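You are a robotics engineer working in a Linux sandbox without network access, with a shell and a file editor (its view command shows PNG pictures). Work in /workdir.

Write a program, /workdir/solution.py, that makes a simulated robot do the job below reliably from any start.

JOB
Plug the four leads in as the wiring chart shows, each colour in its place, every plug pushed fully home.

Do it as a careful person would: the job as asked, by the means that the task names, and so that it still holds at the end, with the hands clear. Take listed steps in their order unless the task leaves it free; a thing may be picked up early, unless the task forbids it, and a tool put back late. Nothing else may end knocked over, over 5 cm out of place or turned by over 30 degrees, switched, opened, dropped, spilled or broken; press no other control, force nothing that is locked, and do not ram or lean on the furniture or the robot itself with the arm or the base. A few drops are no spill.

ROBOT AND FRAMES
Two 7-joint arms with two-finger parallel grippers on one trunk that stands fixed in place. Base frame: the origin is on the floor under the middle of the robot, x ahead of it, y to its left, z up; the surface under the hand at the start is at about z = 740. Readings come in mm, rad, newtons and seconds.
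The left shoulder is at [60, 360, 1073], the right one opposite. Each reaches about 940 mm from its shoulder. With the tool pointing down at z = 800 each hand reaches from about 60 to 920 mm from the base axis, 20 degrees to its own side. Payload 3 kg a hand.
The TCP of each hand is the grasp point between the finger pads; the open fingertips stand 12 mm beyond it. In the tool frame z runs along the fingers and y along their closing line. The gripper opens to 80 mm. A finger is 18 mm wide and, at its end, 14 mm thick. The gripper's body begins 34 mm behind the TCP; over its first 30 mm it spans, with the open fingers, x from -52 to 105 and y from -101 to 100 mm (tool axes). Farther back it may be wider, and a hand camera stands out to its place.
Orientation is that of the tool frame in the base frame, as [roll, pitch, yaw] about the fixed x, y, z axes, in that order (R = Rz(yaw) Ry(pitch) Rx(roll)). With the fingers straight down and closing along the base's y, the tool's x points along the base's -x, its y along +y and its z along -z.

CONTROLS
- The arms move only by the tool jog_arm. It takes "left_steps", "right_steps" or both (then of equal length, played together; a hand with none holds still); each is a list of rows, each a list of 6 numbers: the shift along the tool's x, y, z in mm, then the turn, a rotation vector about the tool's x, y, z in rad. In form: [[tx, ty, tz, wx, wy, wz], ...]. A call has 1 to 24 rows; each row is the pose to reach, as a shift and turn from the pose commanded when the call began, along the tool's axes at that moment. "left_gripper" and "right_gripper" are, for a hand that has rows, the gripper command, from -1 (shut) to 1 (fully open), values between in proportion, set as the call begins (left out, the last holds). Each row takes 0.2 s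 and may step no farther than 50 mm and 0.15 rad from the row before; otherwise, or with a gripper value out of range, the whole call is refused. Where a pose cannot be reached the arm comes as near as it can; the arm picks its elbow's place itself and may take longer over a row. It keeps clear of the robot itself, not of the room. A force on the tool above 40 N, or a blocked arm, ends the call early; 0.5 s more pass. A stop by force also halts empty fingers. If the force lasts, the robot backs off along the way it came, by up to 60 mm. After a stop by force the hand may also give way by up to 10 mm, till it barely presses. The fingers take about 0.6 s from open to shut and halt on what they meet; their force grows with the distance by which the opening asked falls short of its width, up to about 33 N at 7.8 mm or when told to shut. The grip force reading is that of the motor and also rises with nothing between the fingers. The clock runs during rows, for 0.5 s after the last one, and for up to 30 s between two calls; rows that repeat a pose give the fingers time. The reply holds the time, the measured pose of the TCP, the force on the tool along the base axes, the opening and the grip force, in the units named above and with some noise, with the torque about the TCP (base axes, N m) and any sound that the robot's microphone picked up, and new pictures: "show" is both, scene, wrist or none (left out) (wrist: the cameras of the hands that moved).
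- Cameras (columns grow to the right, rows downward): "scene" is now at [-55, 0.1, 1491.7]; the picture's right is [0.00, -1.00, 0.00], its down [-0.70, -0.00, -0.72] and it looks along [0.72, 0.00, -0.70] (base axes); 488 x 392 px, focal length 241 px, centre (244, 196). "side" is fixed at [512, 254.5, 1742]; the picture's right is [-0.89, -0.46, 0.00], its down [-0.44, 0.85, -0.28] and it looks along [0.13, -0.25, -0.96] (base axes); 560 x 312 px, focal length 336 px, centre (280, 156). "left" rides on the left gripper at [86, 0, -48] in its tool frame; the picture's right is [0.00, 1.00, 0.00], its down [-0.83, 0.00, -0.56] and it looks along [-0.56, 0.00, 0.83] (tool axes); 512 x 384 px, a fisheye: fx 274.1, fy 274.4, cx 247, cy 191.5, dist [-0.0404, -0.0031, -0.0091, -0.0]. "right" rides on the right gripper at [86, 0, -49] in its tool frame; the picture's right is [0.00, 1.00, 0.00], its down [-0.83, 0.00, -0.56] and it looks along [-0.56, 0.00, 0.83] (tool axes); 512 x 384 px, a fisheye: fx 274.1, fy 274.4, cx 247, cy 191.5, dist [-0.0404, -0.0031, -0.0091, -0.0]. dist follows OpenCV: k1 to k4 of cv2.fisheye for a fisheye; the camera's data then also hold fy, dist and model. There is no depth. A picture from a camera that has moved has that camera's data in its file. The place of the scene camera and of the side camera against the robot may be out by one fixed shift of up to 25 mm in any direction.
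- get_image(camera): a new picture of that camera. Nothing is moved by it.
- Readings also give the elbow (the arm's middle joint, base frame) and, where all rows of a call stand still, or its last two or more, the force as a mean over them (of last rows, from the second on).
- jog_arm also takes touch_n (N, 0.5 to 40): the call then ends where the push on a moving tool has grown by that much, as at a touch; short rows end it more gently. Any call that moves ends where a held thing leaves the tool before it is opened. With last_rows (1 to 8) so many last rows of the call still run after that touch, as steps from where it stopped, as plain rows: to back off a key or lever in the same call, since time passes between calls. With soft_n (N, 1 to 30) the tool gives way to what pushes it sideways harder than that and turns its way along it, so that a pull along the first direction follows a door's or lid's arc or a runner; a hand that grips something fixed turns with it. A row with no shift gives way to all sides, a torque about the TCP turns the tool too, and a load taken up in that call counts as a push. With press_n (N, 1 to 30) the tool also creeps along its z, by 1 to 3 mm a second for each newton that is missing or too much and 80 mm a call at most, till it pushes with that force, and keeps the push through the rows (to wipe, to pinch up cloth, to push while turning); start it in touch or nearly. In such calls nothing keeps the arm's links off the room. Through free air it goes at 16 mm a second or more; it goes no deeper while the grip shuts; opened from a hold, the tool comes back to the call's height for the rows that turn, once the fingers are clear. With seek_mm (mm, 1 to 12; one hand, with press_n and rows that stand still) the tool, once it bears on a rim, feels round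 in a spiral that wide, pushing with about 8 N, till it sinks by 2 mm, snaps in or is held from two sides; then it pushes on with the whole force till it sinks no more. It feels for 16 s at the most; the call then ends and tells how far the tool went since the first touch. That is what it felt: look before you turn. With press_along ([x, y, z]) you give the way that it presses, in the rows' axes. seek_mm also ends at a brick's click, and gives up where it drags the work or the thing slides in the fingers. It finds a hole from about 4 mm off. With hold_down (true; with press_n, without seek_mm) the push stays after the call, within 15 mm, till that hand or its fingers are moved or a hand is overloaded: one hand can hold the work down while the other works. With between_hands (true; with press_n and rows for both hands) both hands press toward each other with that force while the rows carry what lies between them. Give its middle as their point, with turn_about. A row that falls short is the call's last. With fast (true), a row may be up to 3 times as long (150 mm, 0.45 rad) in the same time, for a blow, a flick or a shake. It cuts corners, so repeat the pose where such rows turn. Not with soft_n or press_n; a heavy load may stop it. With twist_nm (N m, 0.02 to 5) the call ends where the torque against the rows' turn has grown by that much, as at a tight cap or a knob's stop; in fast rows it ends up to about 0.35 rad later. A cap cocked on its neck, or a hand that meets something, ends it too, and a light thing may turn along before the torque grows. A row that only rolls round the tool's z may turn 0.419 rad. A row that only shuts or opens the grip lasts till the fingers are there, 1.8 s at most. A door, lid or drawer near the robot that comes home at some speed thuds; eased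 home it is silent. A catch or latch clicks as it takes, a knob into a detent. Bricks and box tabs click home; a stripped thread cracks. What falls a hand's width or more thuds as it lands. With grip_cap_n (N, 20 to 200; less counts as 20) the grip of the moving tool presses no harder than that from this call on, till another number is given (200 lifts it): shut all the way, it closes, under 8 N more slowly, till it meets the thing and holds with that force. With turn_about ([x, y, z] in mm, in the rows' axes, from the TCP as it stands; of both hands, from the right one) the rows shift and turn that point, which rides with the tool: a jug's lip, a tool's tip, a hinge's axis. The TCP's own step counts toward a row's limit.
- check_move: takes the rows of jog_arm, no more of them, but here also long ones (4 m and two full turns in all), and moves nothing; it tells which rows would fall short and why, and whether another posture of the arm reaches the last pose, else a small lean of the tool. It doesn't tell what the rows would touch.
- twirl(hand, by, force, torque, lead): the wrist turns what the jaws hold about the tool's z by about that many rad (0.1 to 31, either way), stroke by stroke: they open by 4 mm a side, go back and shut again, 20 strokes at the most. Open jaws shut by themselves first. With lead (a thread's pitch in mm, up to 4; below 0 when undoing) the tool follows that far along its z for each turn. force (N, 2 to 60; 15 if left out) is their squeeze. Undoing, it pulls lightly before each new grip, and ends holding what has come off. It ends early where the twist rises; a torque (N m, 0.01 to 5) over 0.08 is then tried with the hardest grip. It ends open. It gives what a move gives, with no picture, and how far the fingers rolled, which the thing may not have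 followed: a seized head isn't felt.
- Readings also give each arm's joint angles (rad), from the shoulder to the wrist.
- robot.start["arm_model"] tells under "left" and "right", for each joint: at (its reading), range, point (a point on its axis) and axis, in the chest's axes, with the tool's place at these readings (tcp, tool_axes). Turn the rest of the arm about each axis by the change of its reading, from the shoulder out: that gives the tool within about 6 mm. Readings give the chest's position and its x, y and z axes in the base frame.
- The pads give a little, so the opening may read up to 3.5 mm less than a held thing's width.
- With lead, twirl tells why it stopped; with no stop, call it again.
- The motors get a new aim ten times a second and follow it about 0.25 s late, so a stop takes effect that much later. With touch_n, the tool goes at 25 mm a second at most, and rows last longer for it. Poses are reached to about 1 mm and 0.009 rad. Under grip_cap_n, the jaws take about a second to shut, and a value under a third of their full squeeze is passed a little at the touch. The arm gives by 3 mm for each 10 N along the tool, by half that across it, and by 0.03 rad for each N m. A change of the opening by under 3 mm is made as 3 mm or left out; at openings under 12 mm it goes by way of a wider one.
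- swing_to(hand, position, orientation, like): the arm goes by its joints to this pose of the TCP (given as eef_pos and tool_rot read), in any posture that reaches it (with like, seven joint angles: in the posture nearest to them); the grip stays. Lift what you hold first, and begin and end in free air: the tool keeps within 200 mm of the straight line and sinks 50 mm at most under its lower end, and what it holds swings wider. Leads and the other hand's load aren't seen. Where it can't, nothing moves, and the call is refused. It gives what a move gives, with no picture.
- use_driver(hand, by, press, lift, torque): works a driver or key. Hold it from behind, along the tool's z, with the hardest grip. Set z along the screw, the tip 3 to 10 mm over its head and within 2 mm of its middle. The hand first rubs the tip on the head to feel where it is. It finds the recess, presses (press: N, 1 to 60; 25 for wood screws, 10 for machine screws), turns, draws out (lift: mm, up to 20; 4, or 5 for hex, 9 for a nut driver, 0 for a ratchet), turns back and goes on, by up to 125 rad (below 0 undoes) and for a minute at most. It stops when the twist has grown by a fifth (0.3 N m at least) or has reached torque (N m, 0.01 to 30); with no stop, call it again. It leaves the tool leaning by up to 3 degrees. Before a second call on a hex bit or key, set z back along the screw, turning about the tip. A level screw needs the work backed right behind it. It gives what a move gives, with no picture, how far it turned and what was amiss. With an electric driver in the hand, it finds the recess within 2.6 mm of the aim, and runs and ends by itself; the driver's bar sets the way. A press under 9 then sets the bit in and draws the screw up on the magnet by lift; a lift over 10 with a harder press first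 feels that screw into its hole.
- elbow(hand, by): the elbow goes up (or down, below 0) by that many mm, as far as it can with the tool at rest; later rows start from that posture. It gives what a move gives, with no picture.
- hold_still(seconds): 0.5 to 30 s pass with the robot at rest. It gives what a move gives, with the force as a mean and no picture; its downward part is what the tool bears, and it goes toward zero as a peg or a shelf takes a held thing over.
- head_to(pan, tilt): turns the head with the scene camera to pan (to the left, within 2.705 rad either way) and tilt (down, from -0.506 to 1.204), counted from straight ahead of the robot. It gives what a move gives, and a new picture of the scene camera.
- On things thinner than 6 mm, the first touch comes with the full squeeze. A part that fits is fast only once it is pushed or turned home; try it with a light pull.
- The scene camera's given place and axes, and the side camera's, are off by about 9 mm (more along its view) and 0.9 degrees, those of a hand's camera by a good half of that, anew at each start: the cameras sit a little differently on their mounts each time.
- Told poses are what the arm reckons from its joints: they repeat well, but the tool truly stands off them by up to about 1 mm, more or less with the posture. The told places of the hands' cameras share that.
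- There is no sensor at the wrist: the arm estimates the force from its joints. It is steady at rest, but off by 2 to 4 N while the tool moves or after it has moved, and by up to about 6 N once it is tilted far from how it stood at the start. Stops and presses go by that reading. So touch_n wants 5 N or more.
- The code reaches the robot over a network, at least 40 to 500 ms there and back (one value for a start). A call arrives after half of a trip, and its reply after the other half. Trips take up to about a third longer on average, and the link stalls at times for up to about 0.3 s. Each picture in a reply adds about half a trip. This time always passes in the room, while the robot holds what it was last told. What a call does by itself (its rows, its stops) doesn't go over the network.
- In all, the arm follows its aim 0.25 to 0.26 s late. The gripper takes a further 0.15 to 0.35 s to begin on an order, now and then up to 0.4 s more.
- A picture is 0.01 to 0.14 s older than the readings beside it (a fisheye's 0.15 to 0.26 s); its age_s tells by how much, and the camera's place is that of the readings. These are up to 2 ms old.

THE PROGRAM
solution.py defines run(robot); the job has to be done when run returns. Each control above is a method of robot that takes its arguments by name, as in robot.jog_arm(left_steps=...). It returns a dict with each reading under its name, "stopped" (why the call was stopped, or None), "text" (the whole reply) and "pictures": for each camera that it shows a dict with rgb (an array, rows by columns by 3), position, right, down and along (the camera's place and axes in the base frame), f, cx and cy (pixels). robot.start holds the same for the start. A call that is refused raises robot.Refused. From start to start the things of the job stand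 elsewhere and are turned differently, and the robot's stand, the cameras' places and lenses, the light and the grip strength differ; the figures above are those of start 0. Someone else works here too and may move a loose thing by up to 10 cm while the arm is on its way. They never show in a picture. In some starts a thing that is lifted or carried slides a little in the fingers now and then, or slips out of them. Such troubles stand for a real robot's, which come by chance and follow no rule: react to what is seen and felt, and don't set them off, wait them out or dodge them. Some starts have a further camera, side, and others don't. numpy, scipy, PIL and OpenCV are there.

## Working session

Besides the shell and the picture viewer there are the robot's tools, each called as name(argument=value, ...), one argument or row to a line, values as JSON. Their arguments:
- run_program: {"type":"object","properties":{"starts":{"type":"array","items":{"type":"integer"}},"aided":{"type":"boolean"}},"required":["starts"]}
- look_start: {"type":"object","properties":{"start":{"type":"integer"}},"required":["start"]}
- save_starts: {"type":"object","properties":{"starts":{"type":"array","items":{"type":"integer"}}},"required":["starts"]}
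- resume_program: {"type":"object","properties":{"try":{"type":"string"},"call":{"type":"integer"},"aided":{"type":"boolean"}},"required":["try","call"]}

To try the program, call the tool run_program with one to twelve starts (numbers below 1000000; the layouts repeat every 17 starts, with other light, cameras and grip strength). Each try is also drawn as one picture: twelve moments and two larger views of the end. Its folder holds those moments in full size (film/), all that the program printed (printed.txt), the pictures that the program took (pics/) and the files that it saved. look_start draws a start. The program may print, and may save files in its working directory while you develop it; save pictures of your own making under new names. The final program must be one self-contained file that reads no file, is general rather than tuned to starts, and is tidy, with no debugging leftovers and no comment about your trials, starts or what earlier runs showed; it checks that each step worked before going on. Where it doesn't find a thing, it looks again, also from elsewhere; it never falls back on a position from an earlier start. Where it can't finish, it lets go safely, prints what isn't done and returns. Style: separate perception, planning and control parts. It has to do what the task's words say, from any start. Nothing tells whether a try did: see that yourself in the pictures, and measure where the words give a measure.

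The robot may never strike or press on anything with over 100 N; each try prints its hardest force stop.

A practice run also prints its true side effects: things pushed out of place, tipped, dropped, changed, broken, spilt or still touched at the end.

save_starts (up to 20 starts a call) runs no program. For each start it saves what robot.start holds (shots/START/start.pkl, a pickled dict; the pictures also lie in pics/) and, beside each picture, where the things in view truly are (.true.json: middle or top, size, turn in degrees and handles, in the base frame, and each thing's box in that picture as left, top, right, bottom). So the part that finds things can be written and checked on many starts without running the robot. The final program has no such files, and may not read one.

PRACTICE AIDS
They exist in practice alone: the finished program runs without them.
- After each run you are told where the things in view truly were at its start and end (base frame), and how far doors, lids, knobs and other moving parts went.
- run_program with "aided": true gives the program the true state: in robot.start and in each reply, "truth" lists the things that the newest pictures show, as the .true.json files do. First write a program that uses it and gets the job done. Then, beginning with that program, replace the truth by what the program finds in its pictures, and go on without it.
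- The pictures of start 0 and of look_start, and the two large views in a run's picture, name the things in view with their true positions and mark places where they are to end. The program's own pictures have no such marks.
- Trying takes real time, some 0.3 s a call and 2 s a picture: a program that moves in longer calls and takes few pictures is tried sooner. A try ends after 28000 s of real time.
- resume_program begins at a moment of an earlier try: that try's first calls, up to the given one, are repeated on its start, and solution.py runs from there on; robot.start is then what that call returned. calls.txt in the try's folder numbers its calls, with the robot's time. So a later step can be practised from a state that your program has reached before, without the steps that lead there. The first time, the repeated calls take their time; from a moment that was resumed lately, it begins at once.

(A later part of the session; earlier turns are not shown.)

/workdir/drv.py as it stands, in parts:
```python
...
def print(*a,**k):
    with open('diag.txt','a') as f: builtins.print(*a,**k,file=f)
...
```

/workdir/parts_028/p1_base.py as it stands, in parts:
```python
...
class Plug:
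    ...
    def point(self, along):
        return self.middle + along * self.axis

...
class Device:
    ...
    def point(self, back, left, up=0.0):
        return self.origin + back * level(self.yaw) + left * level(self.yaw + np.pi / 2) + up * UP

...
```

View /workdir/v/a.png

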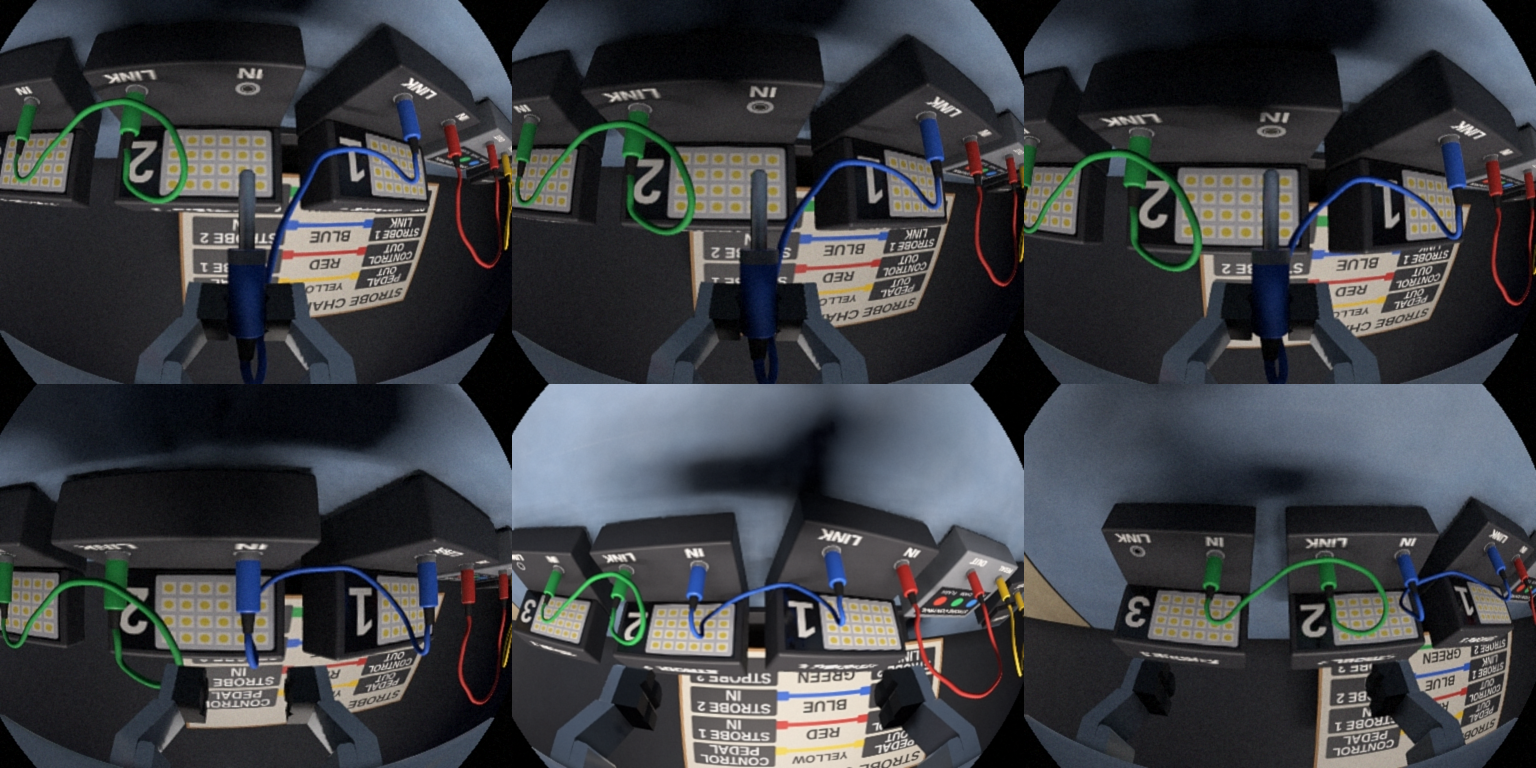

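```bash
cd /workdir && awk '{printf "%s:%s:%s  ", $1,$2,substr($4,1,3)} NR%12==0{print ""}' runs/028_start30600/calls.txt | sed -n 14,33p; ls runs/028_start30600/pics | grep png | tr '\n' ' '; cat runs/028_start30600/pics/412_right.json | head -40
```

```text
157:277.0:jog  158:277.9:jog  159:281.1:jog  160:282.4:jog  161:284.1:jog  162:285.6:swi  163:287.0:swi  164:288.9:swi  165:289.8:jog  166:290.0:get  167:291.4:swi  168:291.6:get  
169:293.0:swi  170:293.2:get  171:295.4:swi  172:297.6:jog  173:302.2:jog  174:305.4:jog  175:308.0:jog  176:309.7:jog  177:311.2:jog  178:311.4:get  179:315.7:swi  180:317.9:swi  
181:320.9:swi  182:323.1:swi  183:325.8:swi  184:328.4:swi  185:328.6:get  186:330.4:jog  187:330.5:get  188:332.4:jog  189:333.7:jog  190:335.0:jog  191:335.9:jog  192:339.2:jog  
193:340.5:jog  194:340.6:get  195:342.7:jog  196:343.9:swi  197:345.4:swi  198:348.0:swi  199:349.3:jog  200:350.5:jog  201:351.6:jog  202:352.8:jog  203:353.8:jog  204:354.9:jog  
205:356.0:jog  206:357.3:jog  207:358.4:jog  208:359.5:jog  209:361.7:hol  210:363.6:swi  211:364.9:swi  212:366.5:swi  213:367.7:swi  214:368.6:jog  215:368.8:get  216:370.4:swi  
217:370.5:get  218:372.0:swi  219:372.2:get  220:374.7:swi  221:377.4:jog  222:380.9:jog  223:383.5:jog  224:385.9:jog  225:387.4:jog  226:387.5:get  227:390.1:swi  228:392.4:swi  
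229:394.0:jog  230:394.2:get  231:398.6:swi  232:400.2:swi  233:400.4:get  234:402.3:jog  235:402.4:get  236:404.2:jog  237:405.5:jog  238:406.8:jog  239:407.7:jog  240:410.8:jog  
241:412.1:jog  242:413.8:jog  243:415.5:swi  244:416.7:swi  245:418.0:swi  246:419.3:swi  247:421.0:swi  248:421.9:jog  249:422.1:get  250:423.5:swi  251:423.7:get  252:425.1:swi  
253:425.3:get  254:427.3:swi  255:428.8:swi  256:431.0:jog  257:437.9:jog  258:441.0:jog  259:455.5:jog  260:456.8:jog  261:458.3:jog  262:458.5:get  263:461.2:swi  264:463.6:swi  
265:465.7:jog  266:465.8:get  267:470.4:swi  268:473.4:swi  269:476.4:swi  270:478.8:swi  271:481.6:swi  272:483.7:swi  273:485.8:swi  274:487.3:jog  275:487.5:get  276:489.3:jog  
277:489.5:get  278:491.2:jog  279:493.1:jog  280:494.4:jog  281:495.3:jog  282:498.2:jog  283:499.4:jog  284:499.7:get  285:501.7:jog  286:503.8:swi  287:505.9:swi  288:508.5:swi  
289:510.8:swi  290:513.0:hol  291:514.5:swi  292:515.9:swi  293:517.1:swi  294:518.0:jog  295:518.1:get  296:519.6:swi  297:519.8:get  298:521.2:swi  299:521.4:get  300:523.9:swi  
301:526.7:jog  302:530.2:jog  303:532.8:jog  304:535.0:jog  305:536.5:jog  306:536.6:get  307:539.4:swi  308:541.8:swi  309:543.1:jog  310:543.3:get  311:547.3:swi  312:549.4:swi  
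313:552.1:swi  314:556.2:swi  315:559.4:swi  316:561.9:swi  317:562.1:get  318:563.9:jog  319:564.1:get  320:566.0:jog  321:567.3:jog  322:568.6:jog  323:569.5:jog  324:572.4:jog  
325:573.6:jog  326:574.7:jog  327:576.6:swi  328:577.5:jog  329:580.4:jog  330:582.0:jog  331:583.4:jog  332:585.6:swi  333:587.4:swi  334:589.0:jog  335:589.2:get  336:592.8:swi  
337:593.1:get  338:595.6:jog  339:595.8:get  340:597.6:jog  341:599.3:jog  342:601.3:jog  343:602.2:jog  344:605.1:jog  345:606.4:jog  346:608.3:jog  347:609.9:swi  348:611.6:swi  
349:613.3:swi  350:614.2:jog  351:614.4:get  352:615.8:swi  353:616.0:get  354:617.3:swi  355:617.5:get  356:619.3:swi  357:622.0:jog  358:625.5:jog  359:628.2:jog  360:630.3:jog  
361:631.8:jog  362:632.0:get  363:634.2:swi  364:636.4:swi  365:638.6:swi  366:640.9:swi  367:643.3:swi  368:646.3:swi  369:646.5:get  370:649.1:swi  371:650.9:swi  372:651.1:get  
373:653.7:swi  374:655.5:swi  375:655.8:get  376:658.8:swi  377:661.8:swi  378:664.6:swi  379:667.0:swi  380:669.4:swi  381:670.9:jog  382:671.0:get  383:674.1:swi  384:676.5:swi  
000_left.png 000_right.png 000_scene.png 000_side.png 005_right.png 007_right.png 012_right.png 016_right.png 018_right.png 025_left.png 028_left.png 033_left.png 037_left.png 040_left.png 042_left.png 045_left.png 049_left.png 051_left.png 060_left.png 074_left.png 076_left.png 079_left.png 089_left.png 094_left.png 097_left.png 100_left.png 115_left.png 117_left.png 119_left.png 128_left.png 135_right.png 137_right.png 145_right.png 158_right.png 160_right.png 162_right.png 171_right.png 176_right.png 185_left.png 187_left.png 200_left.png 202_left.png 204_left.png 213_left.png 221_right.png 223_right.png 231_right.png 255_right.png 258_right.png 260_right.png 267_right.png 272_right.png 275_right.png 277_right.png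 292_right.png 294_right.png 296_right.png 306_right.png 311_right.png 321_left.png 323_left.png 330_left.png 342_left.png 344_left.png 346_left.png 353_left.png 358_left.png 365_right.png 367_right.png 384_right.png 386_right.png 388_right.png 401_right.png 403_right.png 405_right.png 412_right.png 420_left.png 423_left.png 426_left.png 433_right.png {"position": [660.0, -198.6, 815.8], "right": [-0.1467, 0.9892, 0.0012], "down": [0.1162, 0.016, 0.9931], "along": [0.9823, 0.1458, -0.1173], "f": 274.1, "cx": 247.0, "cy": 191.5, "fy": 274.4, "dist": [-0.0404, -0.0031, -0.0091, -0.0], "model": "fisheye", "age_s": 0.213}
```

```bash
cd /workdir && python3 -c "
from PIL import Image
import glob
fs=['260_right','267_right','292_right','296_right','306_right','311_right']
ims=[Image.open(f'runs/028_start30600/pics/{f}.png') for f in fs]
W=Image.new('RGB',(512*3,384*2))
for i,m in enumerate(ims): W.paste(m,(512*(i%3),384*(i//3)))
W.save('v/a.png')"; for f in 292 294 296 306 267; do cut -c1-160 runs/028_start30600/pics/${f}_right.json; echo; done
```

```text
{"position": [665.0, -378.5, 888.4], "right": [-0.15, 0.9887, -0.0015], "down": [0.1901, 0.0304, 0.9813], "along": [0.9703, 0.1468, -0.1926], "f": 274.1, "cx": 

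{"position": [673.0, -377.8, 868.9], "right": [-0.1495, 0.9888, -0.0018], "down": [0.1901, 0.0305, 0.9813], "along": [0.9704, 0.1463, -0.1925], "f": 274.1, "cx"

{"position": [680.8, -376.8, 848.4], "right": [-0.1503, 0.9887, -0.0015], "down": [0.1899, 0.0304, 0.9813], "along": [0.9702, 0.1472, -0.1924], "f": 274.1, "cx"

{"position": [678.5, -416.5, 783.9], "right": [-0.3847, 0.923, 0.0089], "down": [-0.1206, -0.0598, 0.9909], "along": [0.9151, 0.3801, 0.1343], "f": 274.1, "cx":

{"position": [691.6, -343.2, 811.6], "right": [-0.5666, 0.824, 0.0051], "down": [0.0773, 0.047, 0.9959], "along": [0.8204, 0.5647, -0.0904], "f": 274.1, "cx": 2
```

View /workdir/v/a.png

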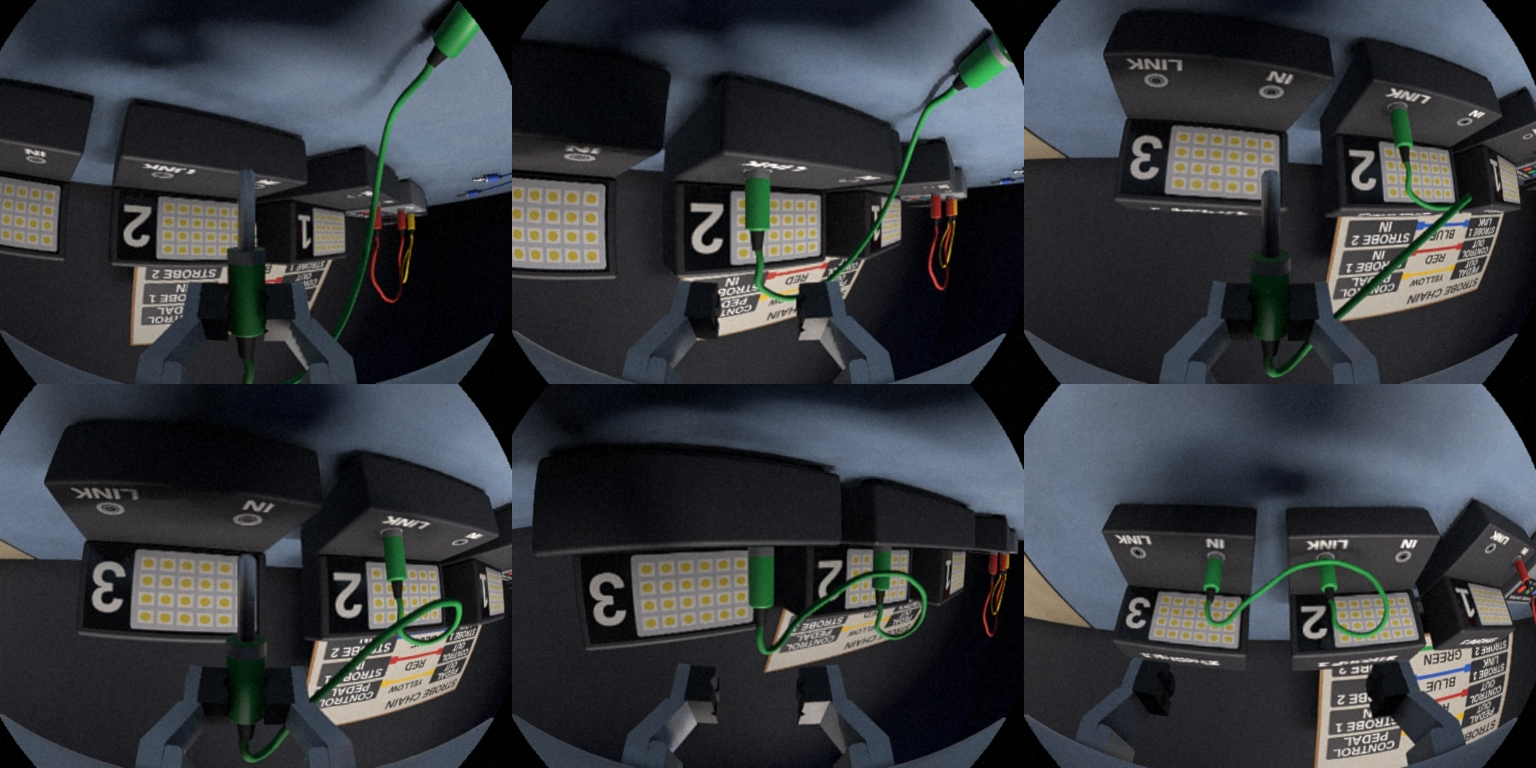

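```bash
cd /workdir && python3 -c "
from PIL import Image
def c(f,box):
    return Image.open(f'runs/028_start30600/pics/{f}.png').crop(box).resize((512,512),Image.BICUBIC).point(lambda v:min(255,int(255*(v/255)**0.7)))
ims=[c('306_right',(207,140,287,220)),c('306_right',(340,140,410,210)),c('311_right',(150,150,230,230)),c('311_right',(265,150,345,230)),c('433_right',(150,150,230,230)),c('433_right',(265,150,345,230))]
W=Image.new('RGB',(512*3,512*2))
for i,m in enumerate(ims): W.paste(m,(512*(i%3),512*(i//3)))
W.save('v/a.png')"; cat parts/p1_base.py | sed -n 1,75p
```

```text
"""Plug four jack leads into a chain of strobes, as the wiring chart shows.

The hand cameras find the boxes, their sockets and the chart, and are calibrated on the
sockets. A plug is gripped off the table with the hand leaning by up to 45 degrees, so that
half a roll of the wrist stands it upright in full view of the hand camera. It is sighted
onto its socket and pushed until it is heard to snap in. A plug that lies badly is first laid
elsewhere. At the end, all plugs are looked over.

Parts: geometry and the model of the work, perception, planning, control.
Lengths are in mm, in the base frame unless said otherwise.
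"""
import itertools
from collections import Counter
from contextlib import suppress
from dataclasses import dataclass, field, replace
from functools import cache, cached_property

import cv2
import numpy as np
from scipy.interpolate import CubicSpline
from scipy.ndimage import gaussian_filter1d
from scipy.optimize import least_squares
from scipy.spatial.transform import Rotation

# ======================================================================================
# Geometry and the model of the work
# ======================================================================================

HANDS = ("left", "right")
SIDE = {"left": 1, "right": -1}
UP = np.array([0.0, 0.0, 1.0])
TABLE_Z = 740.0
DECK_Z = TABLE_Z + 44.0             # the tops of the boxes, where the sockets are
SOCKET_PITCH = 80.0                 # between the two sockets of one box

# A plug, along its axis from the middle of its coloured barrel.
BARREL_RADIUS, BARREL_HALF, PIN_RADIUS = 7.0, 15.0, 3.0
BOOT_END, GRIP_PLACE, PIN_END = -27.0, -4.0, 49.0
SEATED_Z = DECK_Z + 19.0            # the middle of the barrel of a plug that is fully home
PIN_DEPTH = PIN_END - (SEATED_Z - DECK_Z)
PROUD = 5.0                         # a plug that seems to stand higher than this is not home

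LEAN = np.pi / 4                    # of the hand from the vertical, gripping and plugging in
CAMERA_PLACE = np.array([86.0, 0.0, -48.0])     # in the tool frame
CAMERA_SLANT = np.radians(34.0)                 # of its view from the tool's z


def unit(vector):
    vector = np.asarray(vector, float)
    return vector / np.linalg.norm(vector, axis=-1, keepdims=True)


def level(yaw):
    """The horizontal direction with this yaw."""
    return np.array([np.cos(yaw), np.sin(yaw), 0.0])


def yaw_of(vector):
    return float(np.arctan2(vector[1], vector[0]))


def at_height(point, z):
    return np.array([point[0], point[1], z], float)


def flat_distance(a, b):
    return np.linalg.norm(np.asarray(a)[..., :2] - np.asarray(b)[..., :2], axis=-1)


def rotation(vector):
    return Rotation.from_rotvec(vector).as_matrix()


def rotation_vector(matrix):
    return Rotation.from_matrix(matrix).as_rotvec()
```

View /workdir/v/a.png

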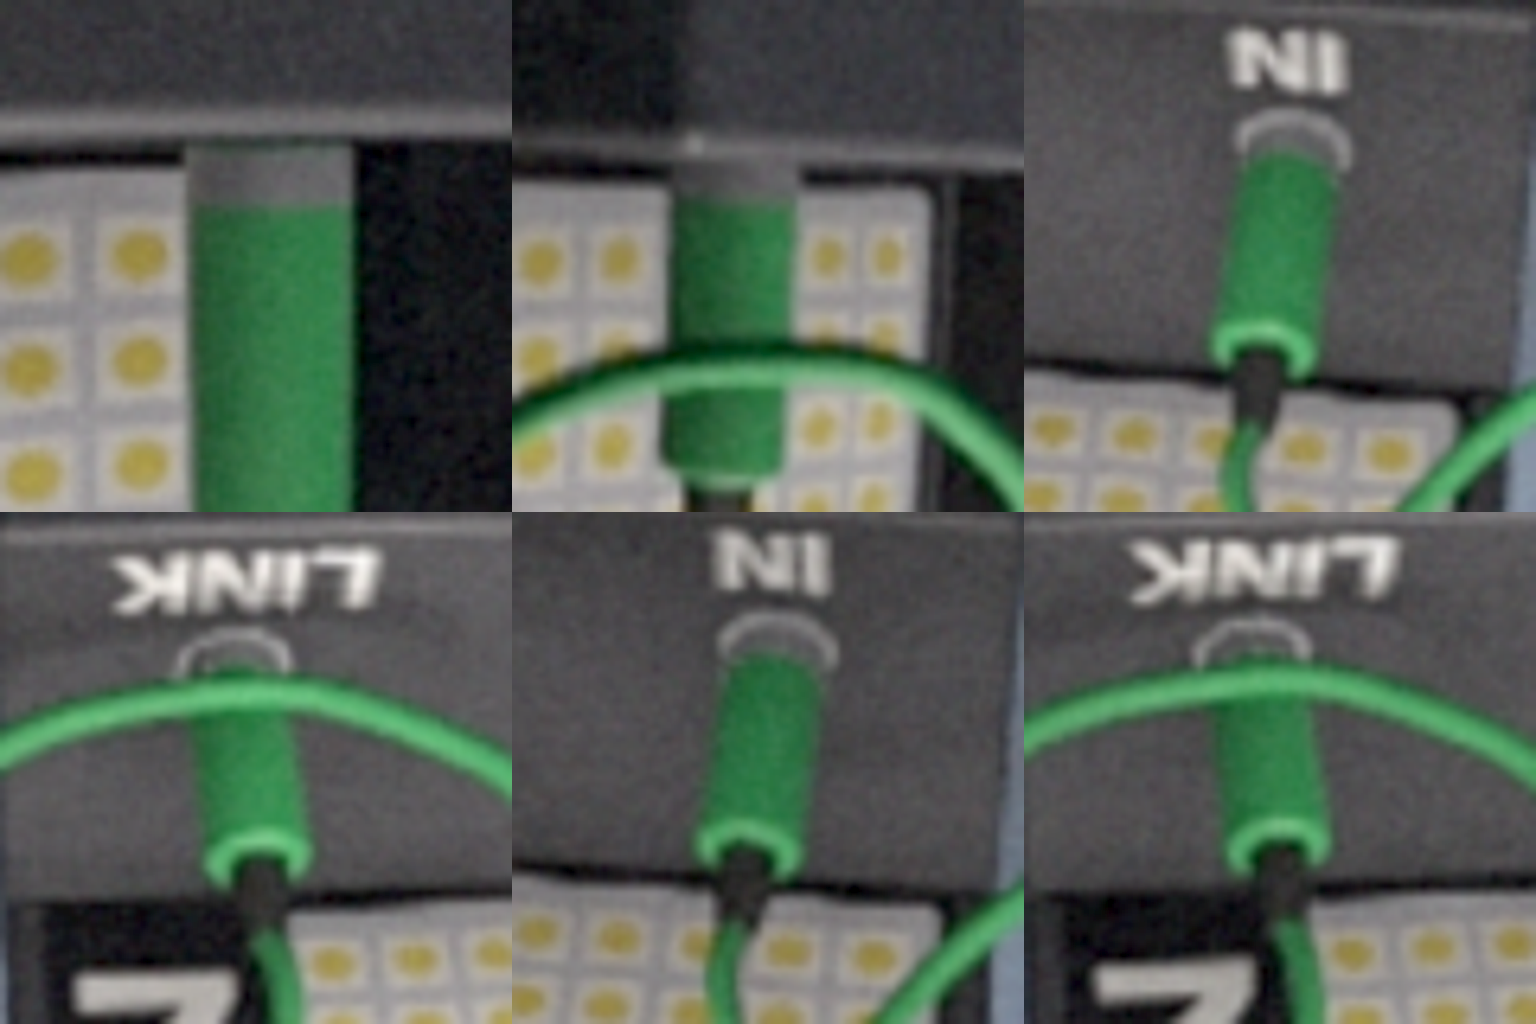

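```bash
cd /workdir && grep -h "'seek_mm': 3.0" runs/02[3-9]_*/log.txt | sed 's/q=\[[^]]*\]//' | cut -c1-420 | head -20; echo; grep -h "'touch_n': 28" runs/02[3-9]_*/log.txt | grep -i "stop\|touch:" | sed 's/q=\[[^]]*\]//' | cut -c1-330 | head -20; grep -h "'touch_n': 28" runs/02[3-9]_*/log.txt | wc -l;  grep -h "   end" runs/02[3-9]_*/diag.txt | awk '{print $(NF-1),$NF}' | sort | uniq -c
```

```text
66 jog_arm l t=114.5 p=[862.4, 328.1, 806.4] F=[-4.6, 0.5, 0.1] w=13.2   {'press_n': 25.0, 'seek_mm': 3.0} ['the left tool went since the first touch: [-1.4, 0.0, -3.5]', 'heard: snap', 'stopped in row 1 (left hand): it sank and bears again, or is held from two sides; the commanded pose is now the measured one']
237 jog_arm r t=360.9 p=[808.1, 130.3, 806.4] F=[-1.5, 0.4, 2.0] w=13.2   {'press_n': 25.0, 'seek_mm': 3.0} ['the right tool went since the first touch: [-1.1, -0.3, -4.4]', 'heard: snap', 'stopped in row 1 (right hand): it sank and bears again, or is held from two sides; the commanded pose is now the measured one']
273 jog_arm l t=421.5 p=[806.4, 21.6, 806.0] F=[-2.3, 4.1, 2.9] w=13.6   {'press_n': 25.0, 'seek_mm': 3.0} ['the left tool went since the first touch: [3.4, -0.2, -19.4]', 'heard: snap', 'stopped in row 1 (left hand): it sank and bears again, or is held from two sides; the commanded pose is now the measured one']
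323 jog_arm l t=501.9 p=[782.7, -55.1, 818.4] F=[2.0, -0.2, 7.8] w=13.2   {'press_n': 25.0, 'seek_mm': 3.0} ['the left tool went since the first touch: [-2.5, 0.8, 0.4]']
266 jog_arm r t=569.4 p=[783.4, 164.3, 806.9] F=[0.6, 1.3, 2.7] w=13.0   {'press_n': 25.0, 'seek_mm': 3.0} ['the right tool went since the first touch: [-1.8, -0.7, -11.2]', 'heard: snap', 'stopped in row 1 (right hand): it sank and bears again, or is held from two sides; the commanded pose is now the measured one']
327 jog_arm l t=703.6 p=[788.8, 269.9, 801.1] F=[3.2, 0.9, 3.1] w=13.1   {'press_n': 25.0, 'seek_mm': 3.0} ['the left tool went since the first touch: [-1.6, 0.3, -12.0]', 'heard: snap', 'stopped in row 1 (left hand): it sank and bears again, or is held from two sides; the commanded pose is now the measured one']
362 jog_arm l t=822.0 p=[695.2, 361.9, 826.7] F=[0.5, 3.7, 3.0] w=13.4   {'press_n': 25.0, 'seek_mm': 3.0} ['the left tool went since the first touch: [2.1, 1.0, -1.7]', 'stopped in row 1 (left hand): it sank and bears again, or is held from two sides; the commanded pose is now the measured one']
364 jog_arm l t=836.6 p=[697.7, 359.3, 817.8] F=[-0.3, 2.3, 1.7] w=13.4   {'press_n': 25.0, 'seek_mm': 3.0} ['the left tool went since the first touch: [-0.3, -1.0, 0.1]', 'stopped in row 1 (left hand): it sank and bears again, or is held from two sides; the commanded pose is now the measured one']
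200 jog_arm l t=344.5 p=[753.1, -174.7, 817.2] F=[4.7, 0.3, 1.9] w=13.3   {'press_n': 25.0, 'seek_mm': 3.0} ['the left tool went since the first touch: [3.1, 0.3, -9.8]', 'stopped in row 1 (left hand): it sank and bears again, or is held from two sides; the commanded pose is now the measured one']
202 jog_arm l t=351.8 p=[754.9, -174.5, 806.2] F=[-0.1, 1.1, 2.3] w=13.3   {'press_n': 25.0, 'seek_mm': 3.0} ['the left tool went since the first touch: [-0.2, 0.6, -2.9]', 'heard: snap', 'stopped in row 1 (left hand): it sank and bears again, or is held from two sides; the commanded pose is now the measured one']
140 jog_arm r t=217.1 p=[796.4, -352.5, 807.1] F=[-1.0, -0.3, 3.8] w=13.3   {'press_n': 25.0, 'seek_mm': 3.0} ['the right tool went since the first touch: [4.0, 0.4, -20.8]', 'heard: snap', 'stopped in row 1 (right hand): it sank and bears again, or is held from two sides; the commanded pose is now the measured one']
286 jog_arm r t=461.1 p=[736.4, 204.6, 818.8] F=[-4.1, -1.7, 6.8] w=12.9   {'press_n': 25.0, 'seek_mm': 3.0} ['the right tool went since the first touch: [-2.6, 1.4, 0.2]']
288 jog_arm r t=469.2 p=[736.0, 203.2, 807.7] F=[0.5, -0.8, 1.7] w=12.9   {'press_n': 25.0, 'seek_mm': 3.0} ['the right tool went since the first touch: [-1.4, -1.5, -11.2]', 'heard: snap', 'stopped in row 1 (right hand): it sank and bears again, or is held from two sides; the commanded pose is now the measured one']
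367 jog_arm r t=596.2 p=[738.6, 124.0, 808.1] F=[1.1, 1.0, 0.1] w=12.9   {'press_n': 25.0, 'seek_mm': 3.0} ['the right tool went since the first touch: [-1.1, -0.2, -12.3]', 'heard: snap', 'stopped in row 1 (right hand): it sank and bears again, or is held from two sides; the commanded pose is now the measured one']
103 jog_arm r t=185.9 p=[704.9, -240.5, 805.8] F=[3.6, 1.5, 6.6] w=13.6   {'press_n': 25.0, 'seek_mm': 3.0} ['the right tool went since the first touch: [1.5, -0.3, -17.5]', 'heard: snap', 'stopped in row 1 (right hand): it sank and bears again, or is held from two sides; the commanded pose is now the measured one']
273 jog_arm l t=468.8 p=[697.4, 308.1, 810.3] F=[1.1, -0.5, 3.7] w=13.6   {'press_n': 25.0, 'seek_mm': 3.0} ['the left tool went since the first touch: [5.2, 0.7, -21.7]', 'heard: snap', 'stopped in row 1 (left hand): it sank and bears again, or is held from two sides; the commanded pose is now the measured one']
304 jog_arm l t=526.5 p=[765.6, -72.0, 807.0] F=[2.1, -3.0, 1.9] w=13.4   {'press_n': 25.0, 'seek_mm': 3.0} ['the left tool went since the first touch: [2.4, -0.6, -19.3]', 'heard: snap', 'stopped in row 1 (left hand): it sank and bears again, or is held from two sides; the commanded pose is now the measured one']
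216 jog_arm r t=417.4 p=[702.5, 248.9, 806.2] F=[-2.3, -0.1, -0.2] w=13.0   {'press_n': 25.0, 'seek_mm': 3.0} ['the right tool went since the first touch: [-0.7, -0.9, -9.7]', 'heard: snap', 'stopped in row 1 (right hand): it sank and bears again, or is held from two sides; the commanded pose is now the measured one']
216 jog_arm r t=385.2 p=[701.1, 248.6, 807.9] F=[-1.0, 1.1, 2.2] w=13.6   {'press_n': 25.0, 'seek_mm': 3.0} ['the right tool went since the first touch: [-2.0, -0.6, -11.3]', 'heard: snap', 'stopped in row 1 (right hand): it sank and bears again, or is held from two sides; the commanded pose is now the measured one']
118 jog_arm l t=186.1 p=[822.1, 213.6, 806.1] F=[1.5, 2.2, 0.9] w=13.6   {'press_n': 25.0, 'seek_mm': 3.0} ['the left tool went since the first touch: [-0.1, -0.1, -1.5]', 'heard: snap', 'stopped in row 1 (left hand): it sank and bears again, or is held from two sides; the commanded pose is now the measured one']

65 jog_arm l t=106.9 p=[864.6, 328.6, 813.9] F=[0.4, 0.7, -6.9] w=13.2   {'touch_n': 28.0} ["stopped in row 14 (left hand): the force on the tool changed by as much as was asked; the commanded pose now lies on the row's line, as far along as the tool got"]
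236 jog_arm r t=354.7 p=[809.1, 130.5, 810.8] F=[-0.9, 1.1, 2.8] w=13.2   {'touch_n': 28.0} ["stopped in row 14 (right hand): the force on the tool changed by as much as was asked; the commanded pose now lies on the row's line, as far along as the tool got"]
272 jog_arm l t=412.5 p=[803.4, 21.7, 825.5] F=[2.7, -1.6, -0.2] w=13.6   {'touch_n': 28.0} ["stopped in row 10 (left hand): the force on the tool changed by as much as was asked; the commanded pose now lies on the row's line, as far along as the tool got"]
322 jog_arm l t=484.8 p=[785.0, -55.8, 817.8] F=[-3.5, 0.8, 1.0] w=13.2   {'touch_n': 28.0} ["stopped in row 14 (left hand): the force on the tool changed by as much as was asked; the commanded pose now lies on the row's line, as far along as the tool got"]
265 jog_arm r t=563.8 p=[785.0, 164.7, 818.1] F=[-6.6, -0.9, 3.7] w=13.0   {'touch_n': 28.0} ["stopped in row 13 (right hand): the force on the tool changed by as much as was asked; the commanded pose now lies on the row's line, as far along as the tool got"]
326 jog_arm l t=696.3 p=[790.1, 269.7, 813.0] F=[-1.7, 0.7, 4.8] w=13.1   {'touch_n': 28.0} ["stopped in row 13 (left hand): the force on the tool changed by as much as was asked; the commanded pose now lies on the row's line, as far along as the tool got"]
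278 jog_arm r t=634.6 p=[735.3, -210.5, 806.6] F=[-0.5, -1.9, 2.3] w=13.2   {'touch_n': 28.0} ['heard: snap', 'stopped in row 14 (right hand): the force on the tool passed its limit at 40 N (the readings are from after the stop); the commanded pose is now the measured one']
361 jog_arm l t=813.9 p=[693.0, 360.9, 828.1] F=[3.6, 4.4, 2.6] w=12.9   {'touch_n': 28.0} ["stopped in row 8 (left hand): the force on the tool changed by as much as was asked; the commanded pose now lies on the row's line, as far along as the tool got"]
199 jog_arm l t=334.7 p=[749.4, -175.2, 827.2] F=[3.6, 1.2, 2.7] w=13.3   {'touch_n': 28.0} ["stopped in row 10 (left hand): the force on the tool changed by as much as was asked; the commanded pose now lies on the row's line, as far along as the tool got"]
139 jog_arm r t=208.0 p=[792.6, -352.8, 827.9] F=[0.8, -1.6, 2.6] w=13.3   {'touch_n': 28.0} ["stopped in row 9 (right hand): the force on the tool changed by as much as was asked; the commanded pose now lies on the row's line, as far along as the tool got"]
285 jog_arm r t=444.0 p=[738.8, 203.2, 818.7] F=[-1.2, -2.1, 2.1] w=12.9   {'touch_n': 28.0} ["stopped in row 14 (right hand): the force on the tool changed by as much as was asked; the commanded pose now lies on the row's line, as far along as the tool got"]
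366 jog_arm r t=588.8 p=[739.7, 124.4, 820.4] F=[-3.0, 0.1, -0.2] w=12.9   {'touch_n': 28.0} ["stopped in row 13 (right hand): the force on the tool changed by as much as was asked; the commanded pose now lies on the row's line, as far along as the tool got"]
102 jog_arm r t=181.6 p=[703.4, -239.8, 823.7] F=[5.0, 0.8, 2.8] w=13.6   {'touch_n': 28.0} ["stopped in row 9 (right hand): the force on the tool changed by as much as was asked; the commanded pose now lies on the row's line, as far along as the tool got"]
272 jog_arm l t=459.7 p=[692.1, 307.1, 832.1] F=[0.9, -2.1, 1.3] w=13.6   {'touch_n': 28.0} ["stopped in row 8 (left hand): the force on the tool changed by as much as was asked; the commanded pose now lies on the row's line, as far along as the tool got"]
303 jog_arm l t=518.6 p=[763.4, -71.6, 826.5] F=[2.3, -3.2, -0.1] w=13.4   {'touch_n': 28.0} ["stopped in row 10 (left hand): the force on the tool changed by as much as was asked; the commanded pose now lies on the row's line, as far along as the tool got"]
215 jog_arm r t=411.1 p=[703.4, 250.0, 815.9] F=[-2.2, -0.9, -0.5] w=13.0   {'touch_n': 28.0} ["stopped in row 14 (right hand): the force on the tool changed by as much as was asked; the commanded pose now lies on the row's line, as far along as the tool got"]
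206 jog_arm l t=347.1 p=[682.9, 364.2, 808.0] F=[-2.3, 0.3, 1.0] w=12.8   {'touch_n': 28.0} ['heard: snap', "stopped in row 12 (left hand): the force on the tool changed by as much as was asked; the commanded pose now lies on the row's line, as far along as the tool got"]
215 jog_arm r t=376.2 p=[702.8, 249.1, 819.0] F=[-1.5, 0.5, 3.0] w=13.6   {'touch_n': 28.0} ["stopped in row 14 (right hand): the force on the tool changed by as much as was asked; the commanded pose now lies on the row's line, as far along as the tool got"]
254 jog_arm l t=455.0 p=[713.1, 354.2, 808.0] F=[-1.7, -3.1, -0.7] w=13.3   {'touch_n': 28.0} ['heard: snap', 'stopped in row 10 (left hand): the force on the tool passed its limit at 40 N (the readings are from after the stop); the commanded pose is now the measured one']
324 jog_arm r t=599.0 p=[701.2, 169.3, 807.2] F=[-0.8, -1.3, -1.0] w=13.1   {'touch_n': 28.0} ['heard: snap', "stopped in row 14 (right hand): the force on the tool changed by as much as was asked; the commanded pose now lies on the row's line, as far along as the tool got"]
334
      1 755.0] 70
    206 792.0] 0
    113 792.0] 1
      1 796.0] 1
      1 813.0] 2
```

```bash
cd /workdir && grep -h "heights" runs/02[3-9]_*/diag.txt | python3 -c "
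import sys,numpy as np
A=[]
for l in sys.stdin:
    h=eval(l[8:]); print(h); A+=[x for x in h[:8] if x is not None]
A=np.array(A); print(np.percentile(A,[0,1,5,25,50,75,95,99,100]))" | tail -45; grep -B4 -A3 "796.0\] 1" runs/02[3-9]_*/diag.txt | cut -c1-220
```

```text
[0.9, 1.9, -0.3, -1.4, 0.6, 1.1, -1.0, -1.1, 0.1, 1.2, 2.8, 0.9, 0.9, 4.7, 1.7, 1.2]
[0.3, 3.5, 0.9, -0.4, 0.1, 0.2, 2.0, -0.2, -1.5, 0.5, 0.7, 0.8, 0.4, 1.2, 0.4, 1.1]
[0.4, 2.5, 0.4, 0.4, 1.0, 1.9, 2.1, 2.6, 1.7, 0.5, 1.0, 0.6, 1.3, 1.9, 1.2, 1.6]
[0.5, 1.5, 0.1, 2.1, 1.4, 0.6, 1.0, 2.0, 1.9, None, None, None, 5.9, 2.0, 5.4, 4.3, 2.2, 1.8, -0.4, 0.0]
[-1.0, -2.2, 0.3, 2.0, -0.4, -0.9, 0.1, -1.3, 1.1, 2.7, 2.2, 2.5, 2.8, 3.8, 4.6, 3.2]
[1.3, 2.4, 1.2, 1.0, 1.5, 1.3, 1.5, 1.7, 1.6, 1.1, 0.7, 0.9, 0.6, 2.1, 0.8, 1.4]
[-0.1, 1.0, -0.5, -2.0, 0.1, 0.3, -0.6, 0.9, 0.9, -0.4, -1.6, 2.5, 1.2, -0.3, 0.5, 0.9]
[0.5, 1.2, 0.4, 1.1, 0.4, 0.5, 1.6, -0.0, 2.0, 1.0, -5.3, 1.7, 2.0, 1.1, 0.6, 0.4]
[1.4, 1.5, 2.0, 1.4, 1.5, 1.5, 1.3, 1.5, 1.7, 1.7, 1.1, 0.7, 1.1, 1.3, 1.9, 1.5]
[-0.0, 0.3, 1.2, 1.6, 0.1, 1.7, 0.1, 1.4, 0.8, 1.0, 1.0, 2.4, 3.8, 1.1, 1.2, 2.1]
[1.4, 1.6, 1.5, 2.1, 1.0, 1.4, 1.8, 1.0, 0.8, 0.3, 0.7, 0.8, 0.3, 0.8, 1.5, 2.0]
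[0.4, -0.1, 1.2, 1.1, 1.6, 0.5, 0.2, 0.8, 0.6, 1.0, 0.7, 0.8, 1.3, 1.2, 1.1, -1.0]
[1.5, 1.6, 2.2, 1.1, 1.3, 3.2, 2.4, 2.3, 1.9, 0.6, -0.1, 1.0, 1.1, 0.2, -0.8, 0.2]
[1.5, 1.1, 0.8, 1.6, 1.5, 1.5, 1.0, 1.2, 0.6, 0.8, 1.1, 1.2, 0.7, 0.7, 0.6, 0.3]
[0.4, 0.7, 0.6, 2.0, 1.1, 1.1, 1.1, 1.2, 1.0, 2.6, 1.7, 0.9, 1.8, 1.8, 2.5, 3.1]
[1.2, 1.7, 0.5, 0.3, 1.4, 1.5, 1.2, 0.8, 0.7, 0.9, 0.7, 0.3, 1.3, 1.3, 2.2, 0.9]
[-0.3, -1.0, -1.3, -1.3, -0.5, -0.2, -2.3, -0.3, 1.9, 1.9, 1.5, 1.1, 0.2, 1.4, 0.9, 1.4]
[0.9, 0.8, 1.3, 1.3, 1.4, 1.4, 0.7, 1.1, 0.6, 0.8, 0.3, -0.3, -0.8, -0.3, -0.5, 0.6]
[-0.0, 1.2, -0.4, -0.1, 0.6, -0.0, -0.5, 0.6, 1.0, 2.3, -0.4, 1.7, 2.8, 2.9, 2.1, 1.1]
[0.5, 0.7, 0.5, 0.6, 1.5, 0.6, 1.0, 0.6, 1.7, 0.8, 0.7, 0.8, 1.3, 1.2, 1.6, 0.3]
[0.4, 2.0, 1.0, 0.9, -2.1, 0.2, 0.4, -0.4, 1.5, -0.4, -1.6, 0.5, 0.7, -1.3, -0.4, 0.0]
[0.9, 1.4, 1.5, 1.6, 1.9, 2.5, 1.5, 1.4, 0.6, 0.3, 0.1, 0.7, -0.3, 0.2, 0.6, 1.8]
[1.3, 1.0, 2.0, 1.4, 1.5, 1.5, 0.9, 1.1, 1.1, 1.1, 0.7, 0.3, 0.4, 1.1, 1.3, 1.3]
[1.0, 1.1, 0.6, 0.6, 1.5, 1.2, 1.1, 1.4, 1.1, 1.0, 0.7, 1.3, 0.3, 0.2, 0.6, 1.6]
[-0.5, 1.4, -0.5, 1.0, -0.1, 0.3, 1.0, 0.1, 1.6, 1.9, 1.8, -0.8, 1.2, 3.3, 0.5, -0.4]
[0.5, 0.4, -0.2, 0.5, 1.0, 0.6, 0.7, 0.9, -0.6, None, 2.4, -5.9, None, None, None, None, None, None, None, None, None, None, None, None, None, None, 1.5, None, None]
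[1.0, 1.1, 1.2, 1.1, 2.3, 1.8, 1.8, 1.8, 1.6, 0.8, -4.7, 1.1, 1.6, 0.7, -0.7, 1.2]
[1.4, None, 0.9, None, None, None, 0.9, 1.5, 0.8, 1.7, 0.5, 1.0]
[0.1, 1.0, 2.2, 1.3, 0.4, 23.1, 22.3, 21.3, 22.9, 1.0, 1.5, 1.5, 0.4, 1.2, 0.8, 1.7, 0.8, 1.2, 2.4, 1.4]
[0.6, 1.1, 0.2, -0.5, 3.8, 1.4, 0.6, 0.6, 1.2, 1.8, 1.3, 1.7, 1.3, 2.2, 1.4, 1.4, 1.6]
[0.5, 1.1, 1.0, 1.6, 1.0, 0.8, 1.1, 1.0, 0.2, 0.4, 2.2, 0.8, 1.3, 2.3, 3.2, 2.4]
[0.7, 1.5, 1.4, 0.7, 1.6, 0.5, 0.7, 1.2, 0.4, 0.5, 0.6, 1.3, 1.2, 1.1, 0.4, 1.0]
[-0.1, 1.3, 0.4, 0.5, 1.7, -0.4, -0.6, 1.6, 1.0, 0.5, -4.7, 0.2, 1.0, 0.6, 0.6, 0.9]
[1.2, 1.7, 1.4, 0.9, 1.3, 0.9, 1.9, 1.6, 1.4, -0.1, 1.7, 1.1, 0.8, -0.5, -0.1, 0.5]
[-0.1, -0.1, 0.4, 0.5, -0.1, -0.1, 0.4, 2.0, 1.7, 1.6, 1.2, 1.5, 1.9, -2.6, 2.0, -0.1]
[-1.0, -0.8, -0.4, -0.4, 0.9, -0.9, -1.1, -1.0, 0.5, 1.6, 0.7, -0.1, -0.4, 0.6, 1.2, 0.9]
[1.7, 2.1, 1.0, 1.0, 1.6, 1.0, 0.6, 1.0, 0.7, -0.4, 1.0, 3.7, 1.2, 1.3, -0.8, -0.4]
[3.5, 1.0]
[1.8, 1.0, 1.5, 0.5, 0.9, 3.2, 1.1, 1.0, 1.0, 1.6, 2.2, 0.3, 0.9, 2.1, 1.3, -1.3]
[1.1, -0.4, 1.5, 1.0, -1.1, 0.3, 0.6, 1.6, -0.7, -0.0, 1.0, 0.2, 0.6, -0.4, -0.7, -0.0]
[1.3, 1.0, 0.9, 0.4, 1.5, 1.0, 1.5, 1.8, 1.3, 0.7, -0.2, 1.6, 1.4, 1.6, 1.6, 1.4]
[-2.3   -1.898 -0.915  0.4    1.     1.5    2.2    3.749 23.1  ]
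runs/026_start216/diag.txt-[c370 d70] BLUE lean 0.79 skew 0.25 ('STROBE 2', 'IN') left cost 1.4 yaw -0.15 daring 0.5 t 730.2
runs/026_start216/diag.txt-   aim [c377 d72] err along 0.6 across 1.8 up 2.0 yaw -8 tilt 81 rel [-134.    4.] dir -162
runs/026_start216/diag.txt-   sight [c390 d75] theta 32.2 true tilt 9 centre err [-1.1 -0.9  3.4] socket err [0.1 2. ] w 13.0
runs/026_start216/diag.txt-   push [c394 d75] from 7.2 to 38.0 calls 2 False [-1.4  0.4  4.4]
runs/026_start216/diag.txt:   end [c400 d76] [716.0, -120.0, 796.0] 1
runs/026_start216/diag.txt-[c409 d77] RED lean 0.65 skew 0.00 ('STROBE 1', 'IN') left cost 1.0 yaw -0.15 daring 1.0 t 813.2
runs/026_start216/diag.txt-   aim [c419 d79] err along 0.0 across 1.1 up 1.0 yaw 11 tilt 82 rel [-128.  -57.] dir 144
runs/026_start216/diag.txt-[c424 d79] Setback: the fingers missed the RED plug
```

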